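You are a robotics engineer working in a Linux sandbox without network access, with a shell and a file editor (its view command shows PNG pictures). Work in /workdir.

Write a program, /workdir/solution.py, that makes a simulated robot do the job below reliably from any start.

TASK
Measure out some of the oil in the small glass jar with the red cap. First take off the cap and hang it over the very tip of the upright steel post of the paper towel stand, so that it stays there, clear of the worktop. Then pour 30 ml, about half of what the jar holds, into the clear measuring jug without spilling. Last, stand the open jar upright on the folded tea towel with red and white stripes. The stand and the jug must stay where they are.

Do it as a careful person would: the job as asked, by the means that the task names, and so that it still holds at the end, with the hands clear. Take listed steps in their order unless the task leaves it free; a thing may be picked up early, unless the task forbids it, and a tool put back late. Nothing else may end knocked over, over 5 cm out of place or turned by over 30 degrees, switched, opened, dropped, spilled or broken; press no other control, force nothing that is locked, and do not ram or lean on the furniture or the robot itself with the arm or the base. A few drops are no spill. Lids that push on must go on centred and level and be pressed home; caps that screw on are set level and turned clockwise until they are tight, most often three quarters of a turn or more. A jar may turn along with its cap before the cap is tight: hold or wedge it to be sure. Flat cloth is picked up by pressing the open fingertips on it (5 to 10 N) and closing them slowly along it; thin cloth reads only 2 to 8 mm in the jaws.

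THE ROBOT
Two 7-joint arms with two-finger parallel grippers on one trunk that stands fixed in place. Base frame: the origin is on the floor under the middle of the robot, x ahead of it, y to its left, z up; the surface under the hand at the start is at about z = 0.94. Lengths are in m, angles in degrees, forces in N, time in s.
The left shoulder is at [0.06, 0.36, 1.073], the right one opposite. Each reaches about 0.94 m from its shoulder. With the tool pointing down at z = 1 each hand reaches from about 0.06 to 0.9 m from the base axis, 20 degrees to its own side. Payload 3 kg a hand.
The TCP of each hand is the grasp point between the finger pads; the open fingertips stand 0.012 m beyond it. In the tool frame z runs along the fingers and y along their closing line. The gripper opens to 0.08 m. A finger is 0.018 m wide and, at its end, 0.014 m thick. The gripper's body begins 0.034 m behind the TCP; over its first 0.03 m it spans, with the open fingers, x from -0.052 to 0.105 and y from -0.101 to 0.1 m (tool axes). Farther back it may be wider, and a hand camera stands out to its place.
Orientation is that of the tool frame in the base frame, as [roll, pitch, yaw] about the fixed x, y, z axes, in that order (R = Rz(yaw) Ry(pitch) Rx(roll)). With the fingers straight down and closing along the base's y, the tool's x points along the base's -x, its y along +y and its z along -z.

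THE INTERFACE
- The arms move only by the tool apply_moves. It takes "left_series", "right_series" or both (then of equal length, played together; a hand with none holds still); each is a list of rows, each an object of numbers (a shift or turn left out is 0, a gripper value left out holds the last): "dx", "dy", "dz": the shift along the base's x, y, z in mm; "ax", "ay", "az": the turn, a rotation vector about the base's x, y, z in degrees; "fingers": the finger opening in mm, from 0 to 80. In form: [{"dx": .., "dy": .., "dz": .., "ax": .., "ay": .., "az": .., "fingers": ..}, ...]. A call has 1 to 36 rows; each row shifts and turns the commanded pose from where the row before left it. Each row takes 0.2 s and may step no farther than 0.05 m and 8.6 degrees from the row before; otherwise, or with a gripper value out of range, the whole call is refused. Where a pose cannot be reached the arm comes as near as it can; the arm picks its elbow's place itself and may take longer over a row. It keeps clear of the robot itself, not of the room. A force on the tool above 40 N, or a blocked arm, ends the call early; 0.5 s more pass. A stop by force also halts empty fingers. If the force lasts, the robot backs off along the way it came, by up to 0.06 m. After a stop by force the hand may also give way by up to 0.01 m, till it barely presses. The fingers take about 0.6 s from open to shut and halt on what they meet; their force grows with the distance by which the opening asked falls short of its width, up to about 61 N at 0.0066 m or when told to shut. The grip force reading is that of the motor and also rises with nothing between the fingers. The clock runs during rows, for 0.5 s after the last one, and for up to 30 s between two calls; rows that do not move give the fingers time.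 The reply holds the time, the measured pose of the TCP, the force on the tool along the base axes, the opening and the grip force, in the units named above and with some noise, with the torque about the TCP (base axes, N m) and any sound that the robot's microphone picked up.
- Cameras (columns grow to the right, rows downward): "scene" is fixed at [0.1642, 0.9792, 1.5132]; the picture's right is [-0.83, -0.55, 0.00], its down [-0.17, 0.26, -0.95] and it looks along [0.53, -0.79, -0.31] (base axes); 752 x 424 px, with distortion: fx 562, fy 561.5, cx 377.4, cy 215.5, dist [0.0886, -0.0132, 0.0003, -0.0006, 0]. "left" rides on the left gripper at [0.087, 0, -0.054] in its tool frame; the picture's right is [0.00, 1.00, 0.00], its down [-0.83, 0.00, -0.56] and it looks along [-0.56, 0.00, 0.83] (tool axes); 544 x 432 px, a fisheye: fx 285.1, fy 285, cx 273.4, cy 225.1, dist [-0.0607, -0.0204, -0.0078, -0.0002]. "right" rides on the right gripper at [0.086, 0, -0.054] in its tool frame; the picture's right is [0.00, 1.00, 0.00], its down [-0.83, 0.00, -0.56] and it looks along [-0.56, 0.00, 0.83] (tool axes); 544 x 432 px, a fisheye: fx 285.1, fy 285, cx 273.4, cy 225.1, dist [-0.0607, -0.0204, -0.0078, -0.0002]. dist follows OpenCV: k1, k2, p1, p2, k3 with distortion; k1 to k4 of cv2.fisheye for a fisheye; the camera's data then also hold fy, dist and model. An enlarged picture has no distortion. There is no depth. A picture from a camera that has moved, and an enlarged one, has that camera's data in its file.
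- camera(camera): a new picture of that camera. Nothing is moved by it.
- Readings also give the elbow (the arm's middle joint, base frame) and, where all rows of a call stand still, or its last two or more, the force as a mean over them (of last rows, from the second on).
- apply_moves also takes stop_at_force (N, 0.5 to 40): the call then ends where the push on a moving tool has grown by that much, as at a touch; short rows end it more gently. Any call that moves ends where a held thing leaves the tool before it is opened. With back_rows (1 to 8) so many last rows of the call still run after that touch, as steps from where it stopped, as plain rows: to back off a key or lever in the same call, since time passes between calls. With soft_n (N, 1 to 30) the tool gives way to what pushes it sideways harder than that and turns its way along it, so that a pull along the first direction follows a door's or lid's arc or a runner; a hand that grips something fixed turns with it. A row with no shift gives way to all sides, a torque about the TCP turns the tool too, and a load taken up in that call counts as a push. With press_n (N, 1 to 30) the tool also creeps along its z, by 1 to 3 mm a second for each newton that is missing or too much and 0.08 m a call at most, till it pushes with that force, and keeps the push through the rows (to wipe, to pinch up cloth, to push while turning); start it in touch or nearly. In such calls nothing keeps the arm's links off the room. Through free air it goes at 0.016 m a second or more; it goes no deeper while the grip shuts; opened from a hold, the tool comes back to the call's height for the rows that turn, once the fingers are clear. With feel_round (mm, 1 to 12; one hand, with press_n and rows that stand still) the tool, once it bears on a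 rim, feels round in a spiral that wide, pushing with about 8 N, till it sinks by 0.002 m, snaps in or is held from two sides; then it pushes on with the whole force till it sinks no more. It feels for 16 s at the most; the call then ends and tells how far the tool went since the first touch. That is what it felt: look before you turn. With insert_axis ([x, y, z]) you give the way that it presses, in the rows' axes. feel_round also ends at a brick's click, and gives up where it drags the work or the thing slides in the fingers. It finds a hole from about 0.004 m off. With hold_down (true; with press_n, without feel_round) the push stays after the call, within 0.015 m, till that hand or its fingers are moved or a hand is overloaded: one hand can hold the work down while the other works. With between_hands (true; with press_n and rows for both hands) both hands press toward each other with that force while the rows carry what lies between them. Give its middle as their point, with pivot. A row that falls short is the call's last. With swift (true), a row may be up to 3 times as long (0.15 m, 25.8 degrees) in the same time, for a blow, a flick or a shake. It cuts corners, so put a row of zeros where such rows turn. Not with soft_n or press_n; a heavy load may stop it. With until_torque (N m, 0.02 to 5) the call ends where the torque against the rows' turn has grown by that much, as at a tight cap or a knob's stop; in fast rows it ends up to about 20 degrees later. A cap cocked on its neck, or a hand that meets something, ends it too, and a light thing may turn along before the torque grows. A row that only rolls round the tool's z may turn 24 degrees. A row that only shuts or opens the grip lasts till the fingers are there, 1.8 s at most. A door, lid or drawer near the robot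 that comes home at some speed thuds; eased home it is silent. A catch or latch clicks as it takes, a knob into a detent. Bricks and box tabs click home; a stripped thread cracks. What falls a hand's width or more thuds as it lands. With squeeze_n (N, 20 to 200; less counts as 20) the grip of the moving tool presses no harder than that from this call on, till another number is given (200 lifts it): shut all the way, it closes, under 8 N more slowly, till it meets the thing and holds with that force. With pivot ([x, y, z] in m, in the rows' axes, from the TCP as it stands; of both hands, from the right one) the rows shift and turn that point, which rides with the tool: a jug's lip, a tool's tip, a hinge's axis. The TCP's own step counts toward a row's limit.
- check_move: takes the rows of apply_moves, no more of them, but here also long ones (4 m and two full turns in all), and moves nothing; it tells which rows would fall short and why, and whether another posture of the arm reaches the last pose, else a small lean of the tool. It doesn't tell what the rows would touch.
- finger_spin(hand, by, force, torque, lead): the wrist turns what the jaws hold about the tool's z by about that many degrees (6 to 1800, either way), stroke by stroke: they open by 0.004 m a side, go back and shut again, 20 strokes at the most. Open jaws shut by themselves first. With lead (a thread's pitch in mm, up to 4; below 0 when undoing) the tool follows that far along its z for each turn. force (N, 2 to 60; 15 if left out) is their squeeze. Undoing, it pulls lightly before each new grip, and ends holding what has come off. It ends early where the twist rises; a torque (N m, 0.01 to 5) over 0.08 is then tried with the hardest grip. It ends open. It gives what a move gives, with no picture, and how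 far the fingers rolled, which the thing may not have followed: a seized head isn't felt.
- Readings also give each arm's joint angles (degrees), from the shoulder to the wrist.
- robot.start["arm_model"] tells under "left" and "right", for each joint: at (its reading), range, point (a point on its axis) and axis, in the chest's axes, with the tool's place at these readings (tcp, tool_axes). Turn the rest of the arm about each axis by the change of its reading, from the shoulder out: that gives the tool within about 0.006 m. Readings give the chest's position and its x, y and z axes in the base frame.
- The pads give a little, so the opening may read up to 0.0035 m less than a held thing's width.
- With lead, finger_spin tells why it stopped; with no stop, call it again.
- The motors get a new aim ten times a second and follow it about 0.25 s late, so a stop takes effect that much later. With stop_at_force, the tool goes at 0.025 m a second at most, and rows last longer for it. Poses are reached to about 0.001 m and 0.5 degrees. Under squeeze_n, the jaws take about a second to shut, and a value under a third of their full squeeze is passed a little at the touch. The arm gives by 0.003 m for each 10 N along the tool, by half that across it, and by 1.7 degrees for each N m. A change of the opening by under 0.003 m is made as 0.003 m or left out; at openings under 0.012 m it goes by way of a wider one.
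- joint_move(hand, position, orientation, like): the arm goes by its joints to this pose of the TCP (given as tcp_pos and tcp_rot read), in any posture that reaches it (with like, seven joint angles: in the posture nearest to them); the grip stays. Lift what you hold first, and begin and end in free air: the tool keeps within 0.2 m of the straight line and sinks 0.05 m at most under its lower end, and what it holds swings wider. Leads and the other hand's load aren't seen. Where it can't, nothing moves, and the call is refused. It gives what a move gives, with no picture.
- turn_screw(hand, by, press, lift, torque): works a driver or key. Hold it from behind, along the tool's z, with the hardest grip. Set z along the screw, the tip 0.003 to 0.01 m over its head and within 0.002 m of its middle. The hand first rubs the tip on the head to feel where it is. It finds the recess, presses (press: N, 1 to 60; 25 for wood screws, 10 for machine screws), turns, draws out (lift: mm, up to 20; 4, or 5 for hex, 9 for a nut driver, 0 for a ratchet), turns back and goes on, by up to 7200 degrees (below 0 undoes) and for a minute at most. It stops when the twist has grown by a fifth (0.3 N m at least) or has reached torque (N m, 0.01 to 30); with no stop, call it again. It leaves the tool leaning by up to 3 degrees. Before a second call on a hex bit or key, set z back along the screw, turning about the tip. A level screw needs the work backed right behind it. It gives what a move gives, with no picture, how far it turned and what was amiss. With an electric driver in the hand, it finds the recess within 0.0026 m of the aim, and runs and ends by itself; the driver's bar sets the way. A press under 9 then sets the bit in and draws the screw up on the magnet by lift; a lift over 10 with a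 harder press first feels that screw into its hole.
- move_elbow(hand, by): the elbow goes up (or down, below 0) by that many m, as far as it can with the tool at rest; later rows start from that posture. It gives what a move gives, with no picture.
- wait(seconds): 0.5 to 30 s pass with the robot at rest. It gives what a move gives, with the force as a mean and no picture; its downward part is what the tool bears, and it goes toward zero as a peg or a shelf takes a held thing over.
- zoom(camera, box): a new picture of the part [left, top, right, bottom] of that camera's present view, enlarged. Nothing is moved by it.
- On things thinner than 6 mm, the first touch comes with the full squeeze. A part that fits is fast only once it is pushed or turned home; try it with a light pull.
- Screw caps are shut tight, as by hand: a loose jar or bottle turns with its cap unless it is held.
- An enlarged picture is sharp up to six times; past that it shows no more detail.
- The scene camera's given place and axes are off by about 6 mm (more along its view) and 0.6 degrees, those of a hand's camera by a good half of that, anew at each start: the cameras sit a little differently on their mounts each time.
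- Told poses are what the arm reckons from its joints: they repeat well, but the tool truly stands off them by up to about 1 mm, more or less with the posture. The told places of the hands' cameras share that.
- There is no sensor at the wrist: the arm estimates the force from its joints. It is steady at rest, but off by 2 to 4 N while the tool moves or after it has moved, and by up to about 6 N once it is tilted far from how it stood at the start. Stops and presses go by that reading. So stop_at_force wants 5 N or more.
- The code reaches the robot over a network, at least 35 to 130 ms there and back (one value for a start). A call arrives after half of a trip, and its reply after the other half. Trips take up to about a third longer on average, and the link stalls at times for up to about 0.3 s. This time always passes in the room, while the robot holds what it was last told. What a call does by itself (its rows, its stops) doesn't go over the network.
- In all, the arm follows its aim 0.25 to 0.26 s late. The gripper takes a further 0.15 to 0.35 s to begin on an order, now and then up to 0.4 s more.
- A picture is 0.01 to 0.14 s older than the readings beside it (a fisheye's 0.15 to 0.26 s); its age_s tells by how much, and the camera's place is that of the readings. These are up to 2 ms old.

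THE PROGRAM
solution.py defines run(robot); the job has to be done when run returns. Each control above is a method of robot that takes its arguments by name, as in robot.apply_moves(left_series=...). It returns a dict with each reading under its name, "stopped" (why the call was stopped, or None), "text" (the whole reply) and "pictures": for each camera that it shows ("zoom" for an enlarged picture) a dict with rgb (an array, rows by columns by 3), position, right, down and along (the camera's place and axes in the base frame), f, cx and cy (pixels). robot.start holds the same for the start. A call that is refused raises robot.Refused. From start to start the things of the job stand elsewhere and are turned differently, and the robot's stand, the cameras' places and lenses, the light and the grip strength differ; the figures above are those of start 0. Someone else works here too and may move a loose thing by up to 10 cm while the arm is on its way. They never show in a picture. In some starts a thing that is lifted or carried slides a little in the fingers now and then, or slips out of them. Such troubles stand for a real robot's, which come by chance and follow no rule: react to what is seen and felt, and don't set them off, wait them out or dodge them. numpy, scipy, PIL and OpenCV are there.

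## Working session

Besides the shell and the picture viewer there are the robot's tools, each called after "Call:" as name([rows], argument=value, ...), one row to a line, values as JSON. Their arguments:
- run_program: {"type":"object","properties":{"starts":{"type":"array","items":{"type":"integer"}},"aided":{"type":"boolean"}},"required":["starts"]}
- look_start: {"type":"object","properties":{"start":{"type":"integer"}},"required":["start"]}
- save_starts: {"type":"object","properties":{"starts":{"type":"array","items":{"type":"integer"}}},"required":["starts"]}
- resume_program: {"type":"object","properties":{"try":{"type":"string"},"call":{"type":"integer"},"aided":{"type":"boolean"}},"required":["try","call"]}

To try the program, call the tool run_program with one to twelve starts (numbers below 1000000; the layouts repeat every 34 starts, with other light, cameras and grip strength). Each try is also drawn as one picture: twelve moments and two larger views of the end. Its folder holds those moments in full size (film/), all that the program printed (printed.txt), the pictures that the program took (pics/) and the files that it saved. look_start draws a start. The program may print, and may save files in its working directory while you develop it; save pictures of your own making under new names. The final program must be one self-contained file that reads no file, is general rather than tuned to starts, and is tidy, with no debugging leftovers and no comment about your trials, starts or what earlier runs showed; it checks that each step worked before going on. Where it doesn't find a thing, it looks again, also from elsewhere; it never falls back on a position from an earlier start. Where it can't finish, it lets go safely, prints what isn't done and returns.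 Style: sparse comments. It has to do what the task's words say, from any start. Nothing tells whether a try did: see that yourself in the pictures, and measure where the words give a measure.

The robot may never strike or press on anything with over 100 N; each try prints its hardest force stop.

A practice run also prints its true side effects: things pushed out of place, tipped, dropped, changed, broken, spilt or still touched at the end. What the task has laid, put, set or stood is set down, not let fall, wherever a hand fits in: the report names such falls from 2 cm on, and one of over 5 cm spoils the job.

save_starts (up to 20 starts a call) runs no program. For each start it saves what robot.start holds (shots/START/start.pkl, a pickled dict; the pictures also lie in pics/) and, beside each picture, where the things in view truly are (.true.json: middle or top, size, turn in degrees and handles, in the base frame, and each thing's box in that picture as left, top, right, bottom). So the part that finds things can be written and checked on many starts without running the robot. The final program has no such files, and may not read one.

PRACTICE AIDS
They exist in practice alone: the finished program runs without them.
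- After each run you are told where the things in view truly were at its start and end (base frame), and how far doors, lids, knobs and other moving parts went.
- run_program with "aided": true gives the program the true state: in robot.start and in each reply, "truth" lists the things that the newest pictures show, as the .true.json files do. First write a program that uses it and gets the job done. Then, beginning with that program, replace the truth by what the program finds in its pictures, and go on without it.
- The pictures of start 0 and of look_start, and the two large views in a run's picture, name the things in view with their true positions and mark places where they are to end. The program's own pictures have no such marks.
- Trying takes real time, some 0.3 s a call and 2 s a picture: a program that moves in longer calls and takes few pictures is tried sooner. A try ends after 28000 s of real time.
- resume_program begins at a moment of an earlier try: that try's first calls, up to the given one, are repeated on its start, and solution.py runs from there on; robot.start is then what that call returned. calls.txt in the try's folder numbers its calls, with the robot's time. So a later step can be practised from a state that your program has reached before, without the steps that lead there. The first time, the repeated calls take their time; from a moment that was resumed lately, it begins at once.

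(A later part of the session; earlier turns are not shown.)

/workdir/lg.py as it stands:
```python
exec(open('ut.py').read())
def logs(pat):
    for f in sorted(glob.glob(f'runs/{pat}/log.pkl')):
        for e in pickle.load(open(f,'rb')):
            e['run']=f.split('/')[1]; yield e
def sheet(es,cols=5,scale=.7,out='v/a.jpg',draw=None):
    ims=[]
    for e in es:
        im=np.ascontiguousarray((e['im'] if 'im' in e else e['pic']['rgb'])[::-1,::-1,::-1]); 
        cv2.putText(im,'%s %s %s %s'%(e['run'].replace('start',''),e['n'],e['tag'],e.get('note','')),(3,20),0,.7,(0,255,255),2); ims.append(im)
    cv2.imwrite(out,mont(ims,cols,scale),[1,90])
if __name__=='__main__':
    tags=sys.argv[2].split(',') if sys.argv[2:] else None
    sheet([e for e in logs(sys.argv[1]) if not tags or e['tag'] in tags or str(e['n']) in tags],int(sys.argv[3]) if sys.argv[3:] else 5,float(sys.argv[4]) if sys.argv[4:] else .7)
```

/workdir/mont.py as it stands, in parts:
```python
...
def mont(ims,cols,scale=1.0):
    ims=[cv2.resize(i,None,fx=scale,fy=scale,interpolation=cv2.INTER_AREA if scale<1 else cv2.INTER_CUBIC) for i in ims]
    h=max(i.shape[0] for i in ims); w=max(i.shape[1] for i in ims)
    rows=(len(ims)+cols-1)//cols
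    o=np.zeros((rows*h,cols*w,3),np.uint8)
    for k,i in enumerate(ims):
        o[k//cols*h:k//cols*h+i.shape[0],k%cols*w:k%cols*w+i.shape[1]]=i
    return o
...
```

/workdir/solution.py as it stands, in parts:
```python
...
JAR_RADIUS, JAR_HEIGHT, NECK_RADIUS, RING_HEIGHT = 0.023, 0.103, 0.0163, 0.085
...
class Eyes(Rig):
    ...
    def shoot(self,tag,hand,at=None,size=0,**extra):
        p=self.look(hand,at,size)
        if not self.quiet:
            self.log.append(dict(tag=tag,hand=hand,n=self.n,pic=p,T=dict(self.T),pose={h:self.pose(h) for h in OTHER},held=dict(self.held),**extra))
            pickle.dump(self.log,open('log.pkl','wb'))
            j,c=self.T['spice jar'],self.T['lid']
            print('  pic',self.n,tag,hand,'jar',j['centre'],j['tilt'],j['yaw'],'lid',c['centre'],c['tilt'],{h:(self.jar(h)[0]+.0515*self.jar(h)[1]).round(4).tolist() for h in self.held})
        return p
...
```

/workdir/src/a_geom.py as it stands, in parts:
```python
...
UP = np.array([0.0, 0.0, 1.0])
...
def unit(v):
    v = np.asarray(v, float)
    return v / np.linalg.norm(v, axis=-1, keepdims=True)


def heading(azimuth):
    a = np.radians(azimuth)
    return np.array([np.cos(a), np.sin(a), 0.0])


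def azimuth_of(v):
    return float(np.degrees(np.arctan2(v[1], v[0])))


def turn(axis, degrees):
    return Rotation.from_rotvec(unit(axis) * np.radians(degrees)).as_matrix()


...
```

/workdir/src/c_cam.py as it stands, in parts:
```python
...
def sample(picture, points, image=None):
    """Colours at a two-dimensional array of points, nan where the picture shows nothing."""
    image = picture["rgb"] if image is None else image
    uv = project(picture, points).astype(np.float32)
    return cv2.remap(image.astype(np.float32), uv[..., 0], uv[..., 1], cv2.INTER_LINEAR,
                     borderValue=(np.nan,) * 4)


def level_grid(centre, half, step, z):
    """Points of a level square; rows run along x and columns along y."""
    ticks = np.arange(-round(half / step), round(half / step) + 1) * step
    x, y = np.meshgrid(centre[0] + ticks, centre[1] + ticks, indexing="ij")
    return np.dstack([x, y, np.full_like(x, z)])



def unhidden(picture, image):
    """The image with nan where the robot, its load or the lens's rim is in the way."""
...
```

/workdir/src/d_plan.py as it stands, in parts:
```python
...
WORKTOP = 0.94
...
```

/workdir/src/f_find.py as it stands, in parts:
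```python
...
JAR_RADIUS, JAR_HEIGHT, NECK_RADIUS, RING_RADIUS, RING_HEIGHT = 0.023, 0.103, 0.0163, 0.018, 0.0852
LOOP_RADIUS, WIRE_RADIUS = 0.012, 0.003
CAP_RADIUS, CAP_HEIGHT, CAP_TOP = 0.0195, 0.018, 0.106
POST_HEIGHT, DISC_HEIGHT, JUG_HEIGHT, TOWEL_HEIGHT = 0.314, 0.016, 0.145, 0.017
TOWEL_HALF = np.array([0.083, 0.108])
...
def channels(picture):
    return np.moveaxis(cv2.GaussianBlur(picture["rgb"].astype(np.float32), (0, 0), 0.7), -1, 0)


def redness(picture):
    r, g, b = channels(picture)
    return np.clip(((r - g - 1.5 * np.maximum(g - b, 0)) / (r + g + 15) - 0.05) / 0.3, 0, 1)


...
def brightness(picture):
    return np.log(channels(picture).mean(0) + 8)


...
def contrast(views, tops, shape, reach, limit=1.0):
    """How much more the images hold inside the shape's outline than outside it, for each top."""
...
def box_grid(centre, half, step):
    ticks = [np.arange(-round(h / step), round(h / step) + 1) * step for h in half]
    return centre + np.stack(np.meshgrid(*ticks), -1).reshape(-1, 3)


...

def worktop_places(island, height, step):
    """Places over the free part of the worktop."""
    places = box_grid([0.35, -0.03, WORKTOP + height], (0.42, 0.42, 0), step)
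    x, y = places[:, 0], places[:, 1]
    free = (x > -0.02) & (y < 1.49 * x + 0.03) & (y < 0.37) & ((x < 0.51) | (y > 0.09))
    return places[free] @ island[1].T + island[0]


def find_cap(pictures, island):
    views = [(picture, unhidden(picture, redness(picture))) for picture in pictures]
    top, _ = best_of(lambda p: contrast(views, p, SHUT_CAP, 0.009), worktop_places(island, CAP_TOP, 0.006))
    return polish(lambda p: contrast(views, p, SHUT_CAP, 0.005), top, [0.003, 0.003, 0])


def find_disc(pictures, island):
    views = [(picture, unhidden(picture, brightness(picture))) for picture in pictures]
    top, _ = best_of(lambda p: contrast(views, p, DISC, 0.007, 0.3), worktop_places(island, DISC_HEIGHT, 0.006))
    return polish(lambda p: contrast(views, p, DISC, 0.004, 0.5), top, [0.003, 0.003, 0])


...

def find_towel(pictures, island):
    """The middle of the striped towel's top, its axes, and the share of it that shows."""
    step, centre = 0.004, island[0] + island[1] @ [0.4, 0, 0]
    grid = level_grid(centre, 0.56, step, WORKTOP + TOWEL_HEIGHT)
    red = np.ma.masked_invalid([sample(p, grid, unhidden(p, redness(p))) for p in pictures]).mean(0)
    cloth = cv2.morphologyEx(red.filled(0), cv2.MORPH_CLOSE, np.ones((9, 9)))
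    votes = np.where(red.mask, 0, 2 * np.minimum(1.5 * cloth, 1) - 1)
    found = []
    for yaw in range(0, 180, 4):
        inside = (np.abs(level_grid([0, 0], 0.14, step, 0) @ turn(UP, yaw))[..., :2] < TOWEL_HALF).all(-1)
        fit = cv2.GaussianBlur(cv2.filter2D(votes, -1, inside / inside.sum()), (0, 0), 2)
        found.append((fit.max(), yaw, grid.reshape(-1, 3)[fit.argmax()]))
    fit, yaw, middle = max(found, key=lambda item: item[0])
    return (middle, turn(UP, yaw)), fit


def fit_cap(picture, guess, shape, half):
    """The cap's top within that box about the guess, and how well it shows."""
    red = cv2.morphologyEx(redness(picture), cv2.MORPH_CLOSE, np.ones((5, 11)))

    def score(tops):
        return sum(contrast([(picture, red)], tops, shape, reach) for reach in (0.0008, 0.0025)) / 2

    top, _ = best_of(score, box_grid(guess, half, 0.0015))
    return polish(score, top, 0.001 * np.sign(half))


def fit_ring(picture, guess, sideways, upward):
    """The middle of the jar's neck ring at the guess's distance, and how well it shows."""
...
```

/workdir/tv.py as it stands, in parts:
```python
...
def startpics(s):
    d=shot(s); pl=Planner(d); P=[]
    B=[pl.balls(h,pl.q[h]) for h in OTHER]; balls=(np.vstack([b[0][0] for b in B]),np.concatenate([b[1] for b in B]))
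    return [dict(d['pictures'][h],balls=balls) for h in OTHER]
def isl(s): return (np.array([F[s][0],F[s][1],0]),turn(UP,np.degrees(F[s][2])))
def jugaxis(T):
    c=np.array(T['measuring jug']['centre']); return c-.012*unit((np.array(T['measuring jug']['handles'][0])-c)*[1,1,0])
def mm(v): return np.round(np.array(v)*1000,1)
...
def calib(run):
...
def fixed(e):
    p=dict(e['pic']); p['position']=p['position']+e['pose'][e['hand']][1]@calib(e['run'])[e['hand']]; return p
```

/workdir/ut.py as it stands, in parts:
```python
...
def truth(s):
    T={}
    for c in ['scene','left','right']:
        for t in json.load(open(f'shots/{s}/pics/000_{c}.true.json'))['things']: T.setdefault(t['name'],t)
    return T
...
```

View /workdir/v/a.jpg

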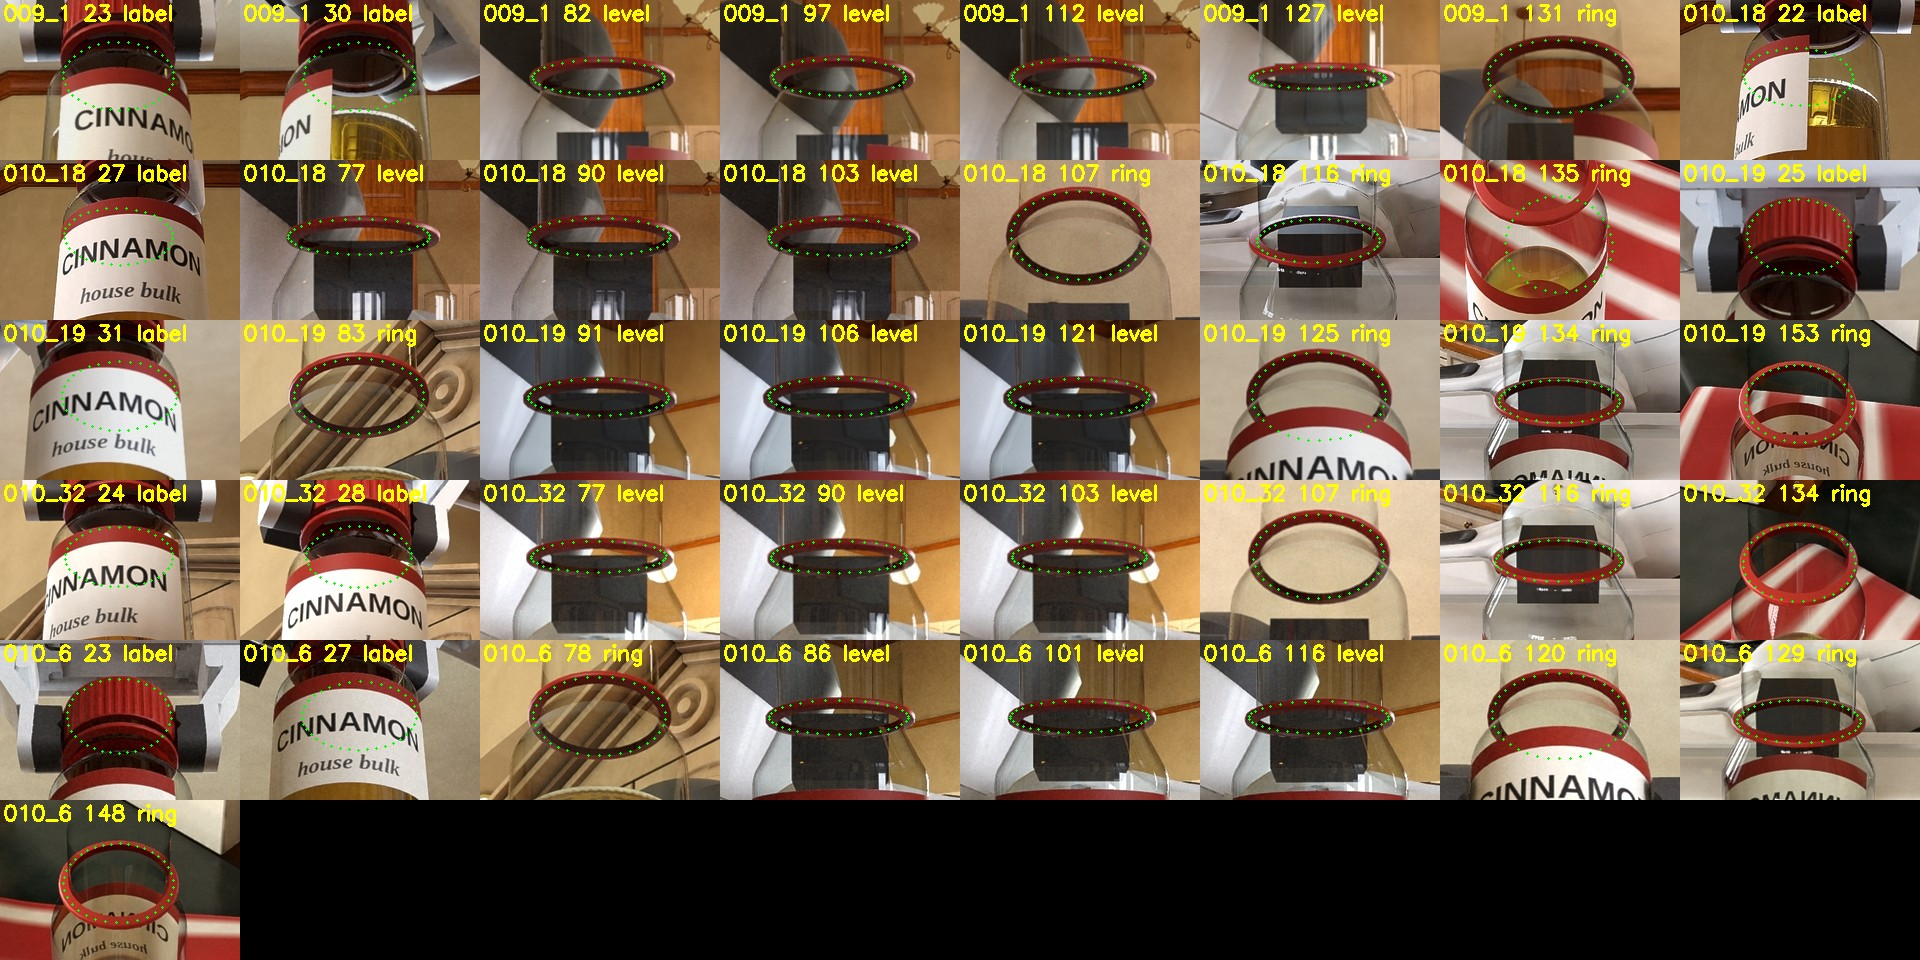

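```bash
cd /workdir && cat > /tmp/y.py <<'P'
exec(open('tv.py').read())
out=[]
for e in logs('0[01][09]*'):
    if e['tag']!='level' or e['run'][9:] in('6','19'): continue
    p=fixed(e); j=e['T']['spice jar']; true=np.array(j['centre'])+(RING_HEIGHT-.0515)*UP
    ring,sc=fit_ring(p,true,.01,.03); foot=ring-RING_HEIGHT*UP
    sight=unit((foot-p['position'])*[1,1,0]); side=np.cross(sight,UP); D=np.linalg.norm((foot-p['position'])[:2])
    U,Z=np.meshgrid(np.arange(-27,27.01,.1),np.arange(66,-4,-.1))
    raw=sample(p,foot+U[...,None]/1000*side+Z[...,None]/1000*UP); im=u8(raw*1.3).copy()
    for u in (-23,-21,-20,20,21,23): cv2.line(im,(270+u*10,0),(270+u*10,700),(0,255,0),1) if 0 else [cv2.line(im,(270+u*10,y),(270+u*10,y+6),(0,255,0),1) for y in range(0,700,50)]
    cv2.putText(im,'%s %d eye %.0f'%(e['run'][9:],e['n'],1000*(p['position'][2]-foot[2])),(3,20),0,.7,(255,255,0),2)
    y=(raw[...,1]-raw[...,2])/(raw[...,1]+raw[...,2]+10)
    for z in (46,42,38,34,30):
        r=y[(66-z)*10-10:(66-z)*10+10].mean(0); g=ndimage.gaussian_filter1d(r,2,order=1)
        a=g[30:110].argmax()+30; b=g[430:510].argmin()+430
        if g[a]>.015 and g[b]<-.015: print(e['run'],e['n'],z,a/10-27,b/10-27,'half %.2f'%((b-a)/20*np.cos(np.arctan(21/1000/D))))
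    out.append(im[:,:,::-1])
cv2.imwrite('v/a.jpg',mont(out[:1]+out[2:5]+out[6:8]+out[9:],4,.9))
P
python3 /tmp/y.py
```

```text
009_start1 shift [ 0.3 -0.4  3.4] cap err [ 0.8 -0.9]
010_start18 shift [-4.   1.1  1.8] cap err [0.9 0.2]
010_start18 77 46 -19.4 21.700000000000003 half 20.39
010_start18 77 42 -19.5 21.6 half 20.39
010_start18 77 38 -19.5 21.200000000000003 half 20.19
010_start18 77 34 -18.0 20.9 half 19.30
010_start18 77 30 -19.8 21.700000000000003 half 20.59
010_start18 90 38 -19.8 21.299999999999997 half 20.39
010_start18 90 34 -20.0 21.1 half 20.39
010_start18 90 30 -20.2 21.200000000000003 half 20.53
010_start18 103 30 -20.1 21.4 half 20.59
010_start32 shift [ 1.6  0.6 -5.4] cap err [-1.   0.4]
010_start32 77 46 -20.9 20.4 half 20.50
010_start32 77 42 -20.8 20.5 half 20.50
010_start32 77 38 -20.7 20.700000000000003 half 20.55
010_start32 77 34 -20.8 20.799999999999997 half 20.65
010_start32 77 30 -20.7 20.9 half 20.65
010_start32 90 38 -20.5 20.700000000000003 half 20.45
010_start32 90 34 -20.6 20.9 half 20.60
010_start32 90 30 -20.6 21.0 half 20.65
010_start32 103 30 -20.8 20.799999999999997 half 20.65
```

View /workdir/v/a.jpg

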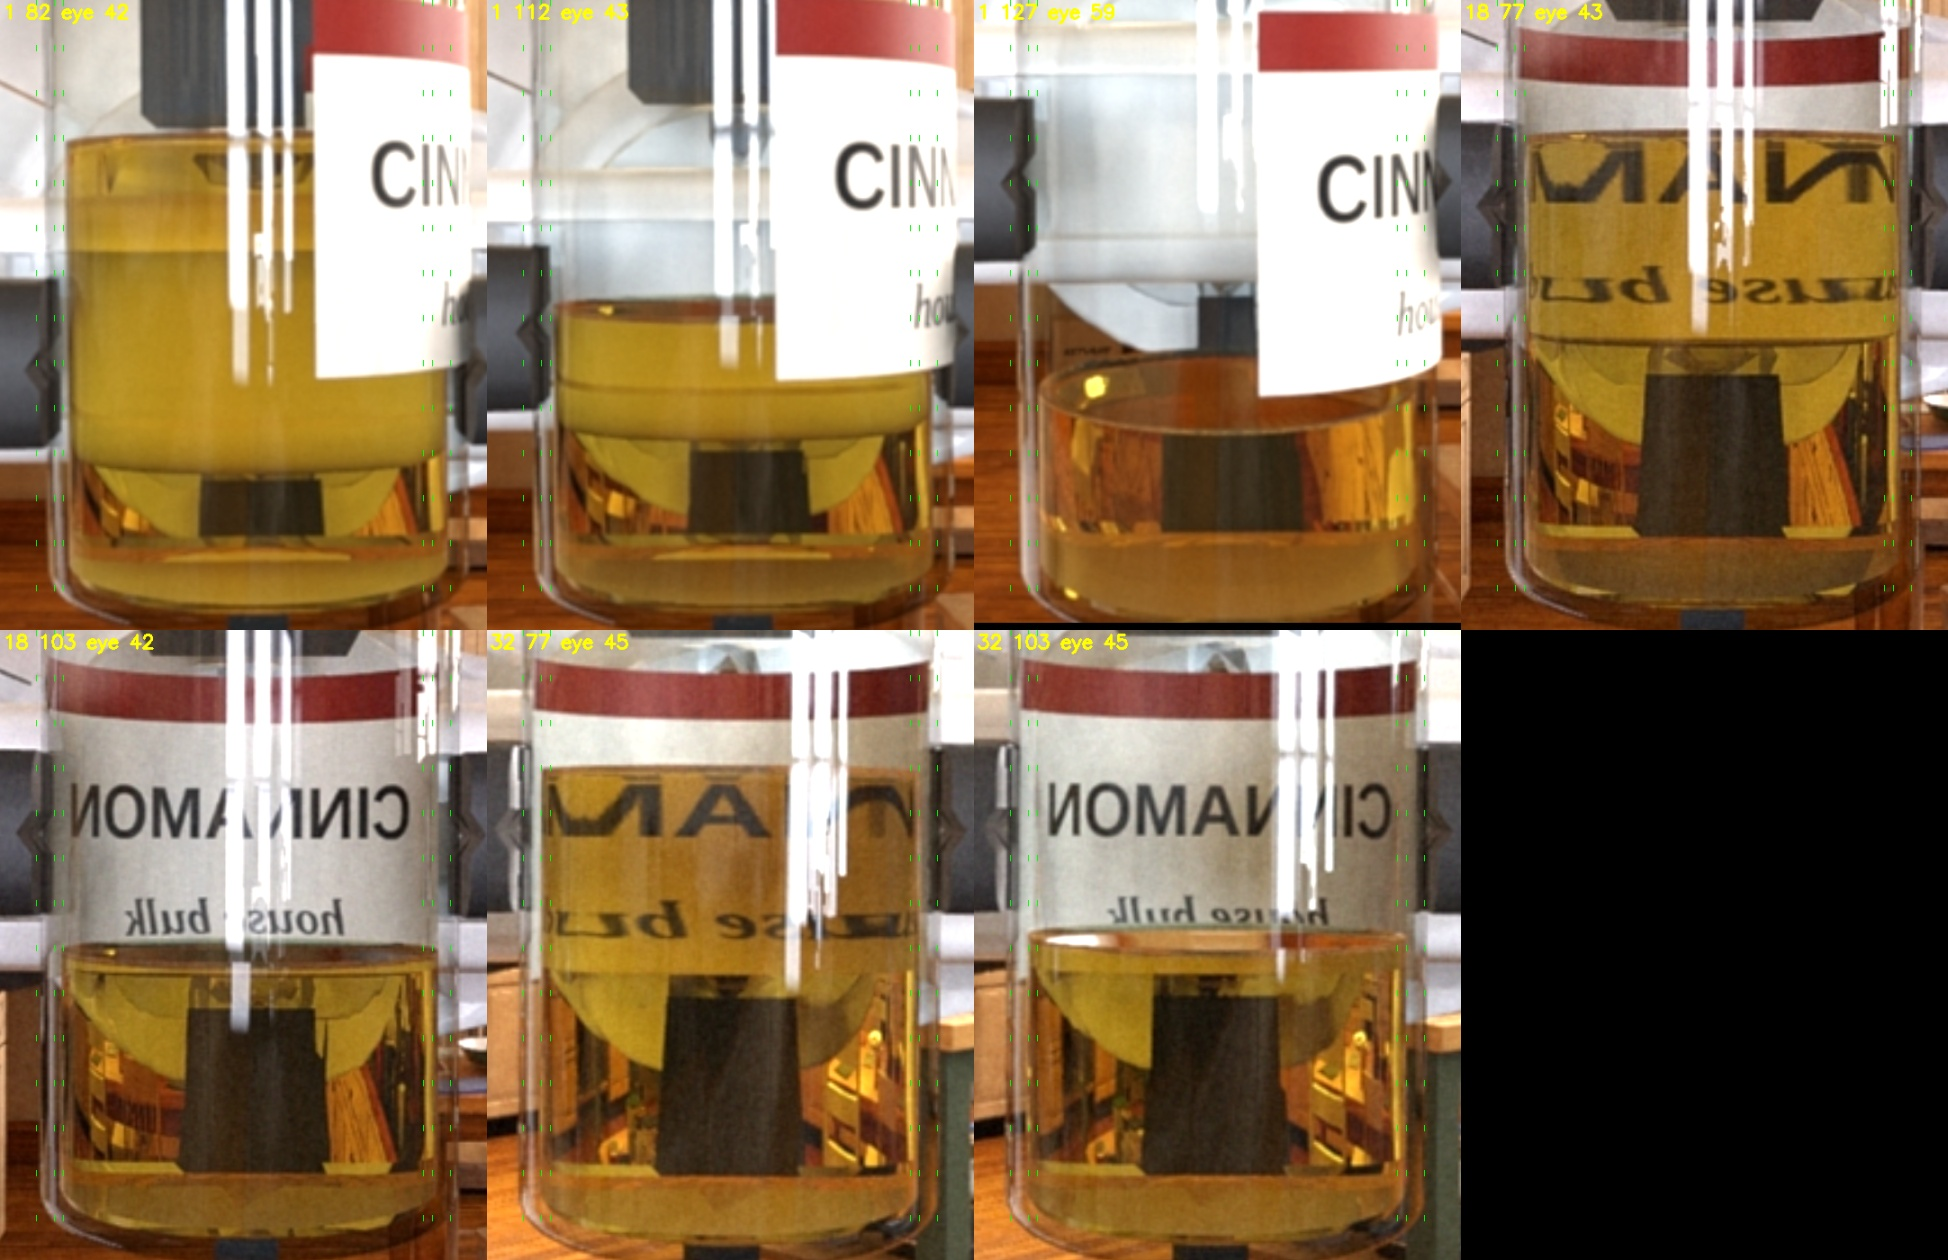

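```bash
cd /workdir && cat >> src/f_find.py <<'P'


def jar_front(picture, feet, radius, heights, angles):
    """Points on the side of the jar that faces the camera: by foot, then height, then angle."""
    facing = azimuth_of(picture["position"] - feet.mean(0))
    spokes = np.array([heading(facing + angle) for angle in angles])
    return feet[:, None, None] + np.multiply.outer(heights, UP)[:, None] + radius * spokes, facing


def fit_label(picture, foot):
    """Which way the label faces, and where the red band along its top puts the jar's foot."""
    angles = np.arange(-65, 66, 5)
    side = unit(np.cross(UP, picture["position"] - foot))
    feet = foot + box_grid(np.zeros(3), (0.008, 0.012, 0), 0.0005)[:, :2] @ [side, UP]
    points, facing = jar_front(picture, feet, JAR_RADIUS, BAND_HEIGHT + np.array([-0.0038, -0.0015, 0.0015, 0.0038]), angles)
    red = redness(picture)
    white = np.clip(np.min(channels(picture), 0) / np.quantile(picture["rgb"], 0.6), 0, 1)
    paper, low, high, over = np.nan_to_num(sample(picture, points.reshape(-1, len(angles), 3), np.dstack([red, white]))
                                           ).reshape(len(feet), 4, -1, 2).transpose(1, 3, 0, 2)
    band = (low[0] + high[0]) / 2 * paper[1] * (1 - paper[0]) * (1 - over[0] / 2)
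    turns = np.arange(-180, 180, 5)
    covered = np.abs((angles - turns[:, None] + 180) % 360 - 180) < LABEL_HALF
    scores = (band - 0.35) * np.cos(np.radians(angles)) @ covered.T
    best = scores.max(1).argmax()
    likely = turns[scores[best] > scores[best].max() - 1e-6]
    return facing + azimuth_of(sum(map(heading, likely))), feet[best], band[best].mean()


def fit_level(picture, foot, low, high):
    """The height of the oil above the jar's foot, seen from a little below, and how well it shows."""
    _, g, b = channels(picture)
    heights = np.arange(low - 0.004, high + 0.004, 0.0001)
    points, _ = jar_front(picture, foot[None], OIL_RADIUS, heights, range(-45, 46, 2))
    yellow = np.nan_to_num(sample(picture, points[0], np.clip((g - b) / (g + b + 10), 0, 0.45)))
    below, above = (ndimage.uniform_filter1d(yellow, 21, 0, origin=origin) for origin in (10, -10))
    step = np.quantile(below - above, 0.6, axis=1)[40:-40]
    return heights[40 + step.argmax()], step.max()
P
sed -i 's/^LOOP_RADIUS, WIRE_RADIUS = 0.012, 0.003/OIL_RADIUS, BAND_HEIGHT, LABEL_HALF = 0.0205, 0.0605, 70\nLOOP_RADIUS, WIRE_RADIUS = 0.012, 0.003/' src/f_find.py
cat > /tmp/y.py <<'P'
exec(open('tv.py').read())
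for e in logs('0[01][09]*'):
    j=e['T'].get('spice jar')
    if e['tag']=='level' and e['run'][9:] not in('6','19'):
        p=fixed(e);  true=np.array(j['centre'])+(RING_HEIGHT-.0515)*UP
        ring,sc=fit_ring(p,true,.01,.03); foot=ring-RING_HEIGHT*UP
        L,s=fit_level(p,foot,.012,.06); eye=p['position'][2]-foot[2]; D=np.linalg.norm((foot-p['position'])[:2])
        far=eye+(L-eye)*(D+.0205)/(D-.0205)
        print(e['run'],e['n'],'level %.1f far %.1f eye %.0f s %.2f'%(L*1e3,far*1e3,eye*1e3,s))
for e in logs('0[01][09]*'):
    j=e['T'].get('spice jar')
    if e['tag'] in('label','ring'):
        p=fixed(e);  true=np.array(j['centre'])-.0515*UP; t0=time.time()
        az,foot,s=fit_label(p,true)
        print(e['run'],e['n'],e['tag'],e['hand'],'cal' if calib(e['run'])[e['hand']].any() else '   ','rel %.0f'%((j['yaw']-90-azimuth_of(p['position']-true)+180)%360-180),'err %.0f'%((az-j['yaw']+90+180)%360-180),mm(foot-true),'%.2f t %.1f'%(s,time.time()-t0))
P
python3 /tmp/y.py
```

```text
009_start1 shift [ 0.3 -0.4  3.4] cap err [ 0.8 -0.9]
009_start1 82 level 50.0 far 52.3 eye 42 s 0.27
009_start1 97 level 42.3 far 43.1 eye 40 s 0.33
009_start1 112 level 33.5 far 30.9 eye 43 s 0.24
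009_start1 127 level 30.6 far 22.6 eye 59 s 0.22
010_start18 shift [-4.   1.1  1.8] cap err [0.9 0.2]
010_start18 77 level 50.4 far 52.4 eye 43 s 0.29
010_start18 90 level 41.3 far 40.9 eye 43 s 0.34
010_start18 103 level 30.3 far 27.0 eye 42 s 0.20
010_start32 shift [ 1.6  0.6 -5.4] cap err [-1.   0.4]
010_start32 77 level 50.2 far 51.6 eye 45 s 0.21
010_start32 90 level 39.1 far 37.7 eye 45 s 0.25
010_start32 103 level 34.1 far 31.3 eye 45 s 0.20
009_start1 23 label left     rel 31 err -6 [ 3.5 -0.  -3. ] 0.69 t 0.0
009_start1 30 label left     rel -91 err 6 [ 2.5 -0.  -2.5] 0.33 t 0.0
009_start1 131 ring right cal rel 82 err -7 [0.  0.  0.5] 0.29 t 0.0
010_start18 22 label left     rel -78 err 8 [4.  0.  0.5] 0.45 t 0.0
010_start18 27 label left     rel 0 err -0 [ 3.5 -0.   0.5] 0.82 t 0.0
010_start18 107 ring right cal rel -175 err -55 [ -1.   0. -12.] 0.03 t 0.0
010_start18 116 ring left     rel 6 err -6 [ 4.5 -0.  -2.5] 0.87 t 0.0
010_start18 135 ring left     rel 5 err 10 [ 2.6  3.6 -5. ] 0.71 t 0.0
010_start19 shift [ 1.7  1.8 -4.6] cap err [-0.4  0.1]
010_start19 25 label right     rel -125 err 5 [-3.  -0.   1.5] 0.12 t 0.0
010_start19 31 label right     rel 0 err -0 [-2.5  0.   2.5] 0.79 t 0.0
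010_start19 83 ring left cal rel 180 err -50 [ 0.  0. -9.] 0.02 t 0.0
010_start19 125 ring right     rel 0 err 10 [-2.  0.  2.] 0.87 t 0.0
010_start19 134 ring left cal rel -180 err -55 [ 4. -0. 12.] 0.09 t 0.0
010_start19 153 ring left cal rel -179 err -51 [ -1.3   5.3 -11. ] 0.06 t 0.0
010_start32 24 label left     rel -23 err 8 [-1.5 -0.   4.5] 0.82 t 0.0
010_start32 28 label left     rel -0 err 0 [-0.5 -0.   4. ] 0.89 t 0.0
010_start32 107 ring right cal rel -180 err 50 [  1.   -0.  -11.5] 0.03 t 0.0
010_start32 116 ring left     rel -0 err 0 [-1. -0.  6.] 0.96 t 0.0
010_start32 134 ring left     rel -0 err 0 [-0.2 -0.5  6.5] 0.79 t 0.0
010_start6 shift [ 2.4  1.4 -1.1] cap err [ 0.5 -0.5]
010_start6 23 label right     rel -33 err 8 [-0.5  0.   0.5] 0.63 t 0.0
010_start6 27 label right     rel 0 err -0 [0.  0.  1.5] 0.77 t 0.0
010_start6 78 ring left cal rel -180 err -0 [  8.   -0.1 -12. ] 0.00 t 0.0
010_start6 120 ring right     rel 6 err -1 [0.  0.  1.5] 0.86 t 0.0
010_start6 129 ring left cal rel -173 err -62 [ 5.5 -0.1 12. ] 0.07 t 0.0
010_start6 148 ring left cal rel -173 err 43 [-0.1  2.  -0.5] 0.03 t 0.0
```

```bash
cd /workdir && cat > /tmp/y.py <<'P'
exec(open('tv.py').read())
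for s in range(int(sys.argv[1]),40,2):
    P=startpics(s); T=truth(s); t0=time.time(); I=isl(s)
    (m,ax),f=find_towel(P,I); t=T['folded tea towel']; t1=time.time()
    o=[]
    for DISC_HEIGHT in (.008,.012):
        d,sd=find_disc(P,I); o.append('%s %.2f'%(mm(d-T['paper towel stand']['centre'])[:2],sd))
    print(s,'towel',mm(m-t['centre'])[:2],'yaw %.0f'%((azimuth_of(ax[:,0])-t['yaw']+90)%180-90),'%.2f'%f,t['size'],'t %.1f'%(t1-t0),'disc',*o,flush=True)
P
(python3 /tmp/y.py 0 > /tmp/o0.txt & python3 /tmp/y.py 1 > /tmp/o1.txt; wait); cat /tmp/o0.txt /tmp/o1.txt | sort -n
```

```text
0 towel [-16.4 -11.8] yaw 0 0.72 [0.166, 0.216, 0.017] t 0.2 disc [-1.5 -4.5] 0.98 [-4.1 -0.5] 0.98
1 towel [-18.6  -6.7] yaw -4 0.80 [0.166, 0.216, 0.017] t 0.2 disc [ 1.9 -1.8] 1.00 [-1.5 -0.4] 0.99
2 towel [-14.  -12.9] yaw 0 0.76 [0.166, 0.216, 0.017] t 0.2 disc [-2.8 -4.3] 0.94 [-6.1 -4.8] 0.88
3 towel [-20.3  -9.8] yaw -1 0.80 [0.166, 0.216, 0.017] t 0.2 disc [ 2.2 -6. ] 0.99 [-1.2 -5. ] 0.99
4 towel [-13.9  -4.8] yaw -1 0.69 [0.166, 0.216, 0.017] t 0.2 disc [-2.   0.4] 0.96 [-3.7  0.3] 0.98
5 towel [-21.8  -3.7] yaw -2 0.79 [0.166, 0.216, 0.017] t 0.2 disc [-3.2  0.3] 0.99 [-5.5 -0.3] 1.00
6 towel [ 384.1 -215.1] yaw 51 0.80 [0.166, 0.216, 0.017] t 0.2 disc [-0.5 -4.8] 0.98 [-4.6 -8.5] 0.98
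7 towel [-13. -13.] yaw 2 0.77 [0.166, 0.216, 0.017] t 0.2 disc [ 1.9 -6.2] 0.94 [-1.8 -4.1] 0.92
8 towel [-10.2 -14.9] yaw -1 0.70 [0.166, 0.216, 0.017] t 0.2 disc [ 3.  -2.9] 1.00 [-1.8  1.5] 1.00
9 towel [-30.   -6.4] yaw 0 0.68 [0.166, 0.216, 0.017] t 0.2 disc [-3.7  0.3] 0.79 [-6.9  5.1] 0.71
10 towel [-17.  -3.] yaw 1 0.73 [0.166, 0.216, 0.017] t 0.2 disc [ 0.1 -0.3] 0.99 [-2.1  1.4] 0.99
11 towel [-17.   -9.4] yaw -3 0.77 [0.166, 0.216, 0.017] t 0.2 disc [-2.2 -4. ] 0.99 [-4.9 -1.9] 1.00
12 towel [-22. -12.] yaw 0 0.73 [0.166, 0.216, 0.017] t 0.2 disc [-3.4 -1.3] 0.86 [-5.   0.3] 0.74
13 towel [-23.4  -7. ] yaw 5 0.84 [0.166, 0.216, 0.017] t 0.2 disc [-1.5 -2.9] 0.95 [-4.2 -3.5] 0.92
14 towel [-16.  -16.6] yaw 2 0.59 [0.166, 0.216, 0.017] t 0.2 disc [ 0.3 -3.9] 1.00 [-2.  -2.6] 1.00
15 towel [-21.  -12.7] yaw 2 0.71 [0.166, 0.216, 0.017] t 0.2 disc [-3.2 -3.7] 1.00 [-4.7 -3. ] 1.00
16 towel [-16.4 -11.3] yaw -2 0.67 [0.166, 0.216, 0.017] t 0.2 disc [-1.6 -7.2] 0.86 [-5.1 -4.9] 0.76
17 towel [ -6.6 -19.5] yaw 1 0.73 [0.166, 0.216, 0.017] t 0.2 disc [ 1.6 -1. ] 0.89 [-1.5 -0.8] 0.81
18 towel [-9.9 -0.5] yaw -1 0.72 [0.166, 0.216, 0.017] t 0.2 disc [-0.1 -0. ] 0.99 [-3.3  0.5] 0.99
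19 towel [ -6.1 -19.3] yaw -4 0.73 [0.166, 0.216, 0.017] t 0.2 disc [-1.9 -1. ] 0.97 [-5.  -1.6] 0.99
20 towel [-18.9 -20. ] yaw 1 0.67 [0.166, 0.216, 0.017] t 0.2 disc [-1.6 -2. ] 0.92 [-4.4 -2. ] 0.90
21 towel [-14.  -11.8] yaw 1 0.74 [0.166, 0.216, 0.017] t 0.2 disc [-3.   3.2] 1.00 [-3.   3.2] 1.00
22 towel [-14.  -3.] yaw 4 0.73 [0.166, 0.216, 0.017] t 0.2 disc [-0.2  1.6] 0.87 [-3.1  2.1] 0.84
23 towel [ 2.2 -9.8] yaw -1 0.76 [0.166, 0.216, 0.017] t 0.2 disc [ 7.2 -4.5] 0.85 [ 3.4 -3.9] 0.88
24 towel [-28.3  -5.9] yaw -1 0.52 [0.166, 0.216, 0.017] t 0.2 disc [-5.1  4. ] 0.51 [-9.   4.9] 0.47
25 towel [-16.1 -14.1] yaw -2 0.73 [0.166, 0.216, 0.017] t 0.2 disc [-1.1 -0.2] 1.00 [-2.7  2.3] 1.00
26 towel [-17.6  -7.2] yaw 1 0.73 [0.166, 0.216, 0.017] t 0.2 disc [-2.9  2.5] 0.92 [-5.8  1.9] 0.94
27 towel [-19.6  -7.6] yaw 1 0.77 [0.166, 0.216, 0.017] t 0.2 disc [3.5 1.5] 0.84 [-1.4  2.3] 0.92
28 towel [-14.2 -10.1] yaw -2 0.76 [0.166, 0.216, 0.017] t 0.2 disc [-1.8  2.2] 1.00 [-3.3  4.3] 1.00
29 towel [-17.5  -9.7] yaw 4 0.63 [0.166, 0.216, 0.017] t 0.2 disc [-1.2 -1.1] 0.90 [-4.7 -1.2] 0.87
30 towel [-24.1  -2. ] yaw -1 0.63 [0.166, 0.216, 0.017] t 0.2 disc [-2.5 -1.8] 0.93 [-5.9 -1.5] 0.94
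31 towel [-20.9  -8. ] yaw 1 0.65 [0.166, 0.216, 0.017] t 0.2 disc [-2.2 -0.8] 1.00 [-6.  -0.4] 1.00
32 towel [-19.  -17.5] yaw 0 0.76 [0.166, 0.216, 0.017] t 0.2 disc [-3.2 -7.5] 0.92 [-6.9 -7.7] 0.91
33 towel [-24.   -1.2] yaw -3 0.64 [0.166, 0.216, 0.017] t 0.2 disc [-2.7  0.4] 0.84 [-6.7  0.9] 0.80
34 towel [-25.  -6.] yaw 4 0.61 [0.166, 0.216, 0.017] t 0.2 disc [-4.  -0.7] 1.00 [-7.6  1.3] 1.00
35 towel [-15.3  -6.2] yaw -4 0.82 [0.166, 0.216, 0.017] t 0.2 disc [ 1.3 -1.1] 1.00 [-0.8 -2.2] 1.00
36 towel [-18.9 -18.3] yaw -4 0.68 [0.166, 0.216, 0.017] t 0.2 disc [-3.9 -5.6] 0.83 [-6.1 -4.8] 0.80
37 towel [-17.  -6.] yaw -1 0.80 [0.166, 0.216, 0.017] t 0.2 disc [ 1.3 -2.1] 0.99 [-3.6 -1.1] 0.99
38 towel [ -9.7 -14.5] yaw -1 0.61 [0.166, 0.216, 0.017] t 0.2 disc [ 3.7 -6.5] 0.96 [ 1.1 -7.6] 0.97
39 towel [-13.6  -7.9] yaw -2 0.81 [0.166, 0.216, 0.017] t 0.2 disc [ 0.7 -3.6] 0.95 [-1.7 -3.8] 0.99
```

```bash
cd /workdir && cat > /tmp/y.py <<'P'
exec(open('tv.py').read())
out=[]
for s in (6,9,24,20,14,33):
    P=startpics(s); T=truth(s); t=T['folded tea towel']; c=np.array(t['centre'])
    G=level_grid(c,.2 if s!=6 else .45,.001 if s!=6 else .00225,.95)
    for p in P[:2]:
        im=u8(sample(p,G),.6).copy(); R=turn(UP,t['yaw'])
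        k=(G[1,0,0]-G[0,0,0])
        pts=np.array([(c+R@[a*.083,b*.108,0]-G[0,0])[[1,0]]/k for a,b in((1,1),(1,-1),(-1,-1),(-1,1))]).astype(np.int32)
        cv2.polylines(im,[pts],True,(0,255,0),1)
        r=u8(255*sample(p,G,unhidden(p,redness(p))))
        out+= [im[::-1,::-1,::-1].copy()] + ([cv2.cvtColor(r[::-1,::-1],8)] if p is P[0] else [])
cv2.imwrite('v/a.jpg',mont(out,6,.8))
P
python3 /tmp/y.py
```

```text
(no output)
```

View /workdir/v/a.jpg

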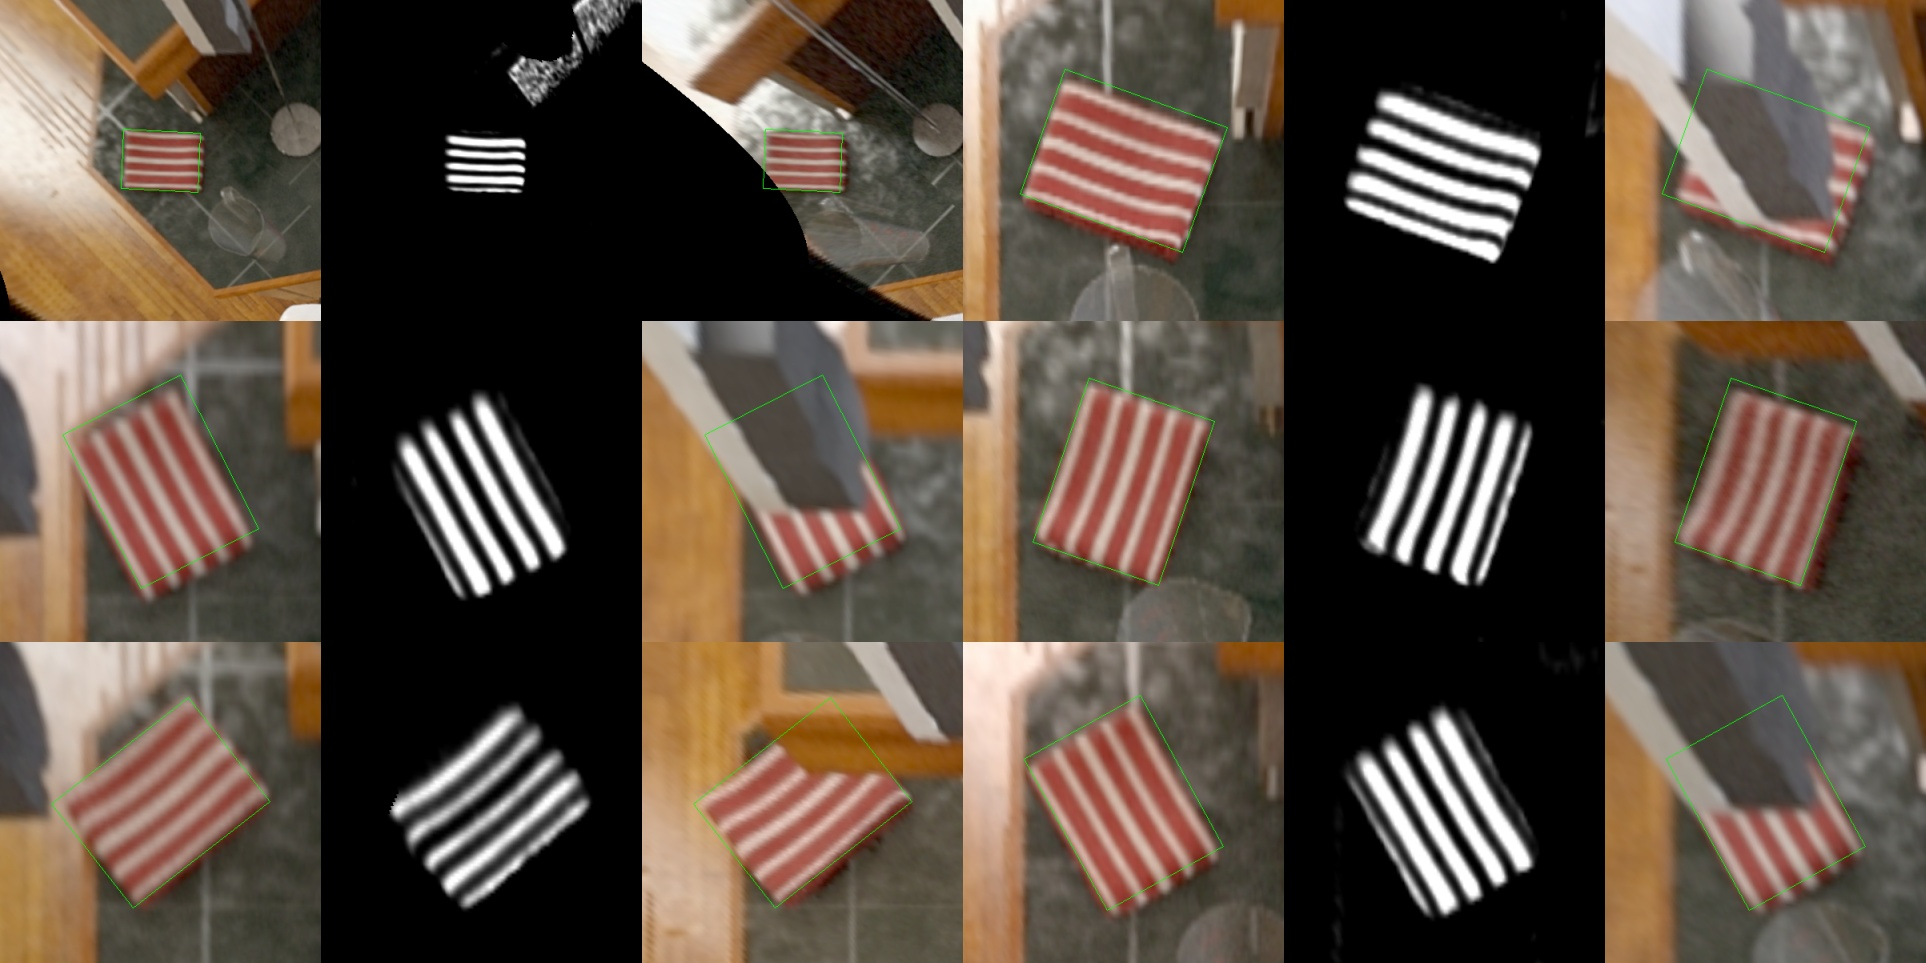

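```bash
cd /workdir && python3 - <<'P'
s=open('src/f_find.py').read()
i=s.index('def find_towel'); j=s.index('def fit_cap')
s=s[:i]+'''def find_towel(pictures, island):
    """The middle of the striped towel's top, its axes, and the share of it that shows."""
    step = 0.004
    grid = level_grid(island[0] + island[1] @ [0.4, 0, 0], 0.56, step, WORKTOP + TOWEL_HEIGHT / 2)
    red = np.ma.masked_invalid([sample(p, grid, unhidden(p, redness(p))) for p in pictures]).max(0)
    free = on_worktop(island, grid)
    cloth = cv2.morphologyEx(red.filled(0) * free, cv2.MORPH_CLOSE, np.ones((9, 9)))
    votes = np.where(red.mask, 0, 2 * np.minimum(1.5 * cloth, 1) - 1)
    found = []
    for yaw in range(0, 180, 4):
        inside = (np.abs(level_grid([0, 0], 0.14, step, 0) @ turn(UP, yaw))[..., :2] < TOWEL_HALF).all(-1)
        fit = cv2.GaussianBlur(cv2.filter2D(votes, -1, inside / inside.sum()), (0, 0), 2)
        found.append((fit.max(), yaw, grid.reshape(-1, 3)[fit.argmax()]))
    fit, yaw, middle = max(found, key=lambda item: item[0])
    return (middle + TOWEL_HEIGHT / 2 * UP, turn(UP, yaw)), fit


'''+s[j:]
i=s.index('def worktop_places'); j=s.index('def find_cap')
s=s[:i]+'''def on_worktop(island, places):
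    x, y = np.moveaxis((places - island[0]) @ island[1], -1, 0)[:2]
    return (x > -0.02) & (x < 0.85) & (y > -0.47) & (y < 0.37) & (y < 1.49 * x + 0.03) & ((x < 0.51) | (y > 0.09))


def worktop_places(island, height, step):
    places = box_grid(island[0] + island[1] @ [0.4, 0, WORKTOP + height], (0.6, 0.6, 0), step)
    return places[on_worktop(island, places)]


'''+s[j:]
s=s.replace("0.314, 0.016, 0.145, 0.017","0.314, 0.007, 0.145, 0.012")
open('src/f_find.py','w').write(s)
P
cat > /tmp/y.py <<'P'
exec(open('tv.py').read())
E=[];Ss=[]
R=[(a,b) for a in (.054,.056,.058,.06) for b in (.04,.043,.046,.049,.052)]; acc=[]
for s in range(40):
    P=startpics(s); T=truth(s); I=isl(s)
    (m,ax),f=find_towel(P,I); t=T['folded tea towel']; E.append([*mm(m-t['centre'])[:2],f])
    views=[(p,unhidden(p,brightness(p))) for p in P]; j=np.r_[jugaxis(T)[:2],1.085]
    o=[]
    for a,b in R:
        g=box_grid(j,(.014,.014,0),.002); sc=contrast(views,g,(a,b,.145),.003,.12); o.append([sc.max(),*mm(g[sc.argmax()]-j)[:2]])
    acc.append(o)
E=np.array(E); print(E.mean(0),E.std(0),E.min(0),E.max(0))
acc=np.array(acc)
for r,a in zip(R,acc.transpose(1,0,2)): print(r,a.mean(0).round(2),a.std(0).round(2))
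P
python3 /tmp/y.py
```

```text
[-5.675  -4.23    0.8131] [5.6637 6.4061 0.0631] [-16.3    -23.2      0.5872] [14.2    13.      0.9203]
(0.054, 0.04) [ 0.54 -0.35 -4.4 ] [0.07 5.62 6.02]
(0.054, 0.043) [ 0.56  1.25 -3.5 ] [0.08 4.79 6.29]
(0.054, 0.046) [ 0.57  2.95 -2.7 ] [0.08 3.95 6.09]
(0.054, 0.049) [0.56 4.1  0.35] [0.09 3.79 5.95]
(0.054, 0.052) [0.54 5.2  1.55] [0.09 4.28 6.04]
(0.056, 0.04) [ 0.57  0.6  -4.65] [0.08 4.05 6.55]
(0.056, 0.043) [ 0.59  2.   -3.3 ] [0.08 3.87 5.75]
(0.056, 0.046) [ 0.6   2.5  -3.25] [0.09 3.49 5.49]
(0.056, 0.049) [ 0.58  3.65 -1.45] [0.1  3.37 5.6 ]
(0.056, 0.052) [ 0.55  4.65 -0.1 ] [0.1 4.3 6.8]
(0.058, 0.04) [ 0.59  0.25 -4.6 ] [0.08 5.2  5.99]
(0.058, 0.043) [ 0.61  0.35 -4.25] [0.09 3.77 4.8 ]
(0.058, 0.046) [ 0.6   1.45 -3.85] [0.1  3.52 4.89]
(0.058, 0.049) [ 0.58  3.55 -2.55] [0.1  4.16 5.18]
(0.058, 0.052) [ 0.54  4.45 -1.35] [0.1  4.95 6.19]
(0.06, 0.04) [ 0.61  0.35 -4.05] [0.09 5.76 5.56]
(0.06, 0.043) [ 0.62  0.5  -4.05] [0.1  4.62 4.48]
(0.06, 0.046) [ 0.6  1.4 -3.9] [0.1  4.13 4.26]
(0.06, 0.049) [ 0.56  2.7  -3.15] [0.1  4.09 4.22]
(0.06, 0.052) [ 0.52  3.   -2.5 ] [0.09 5.23 5.23]
```

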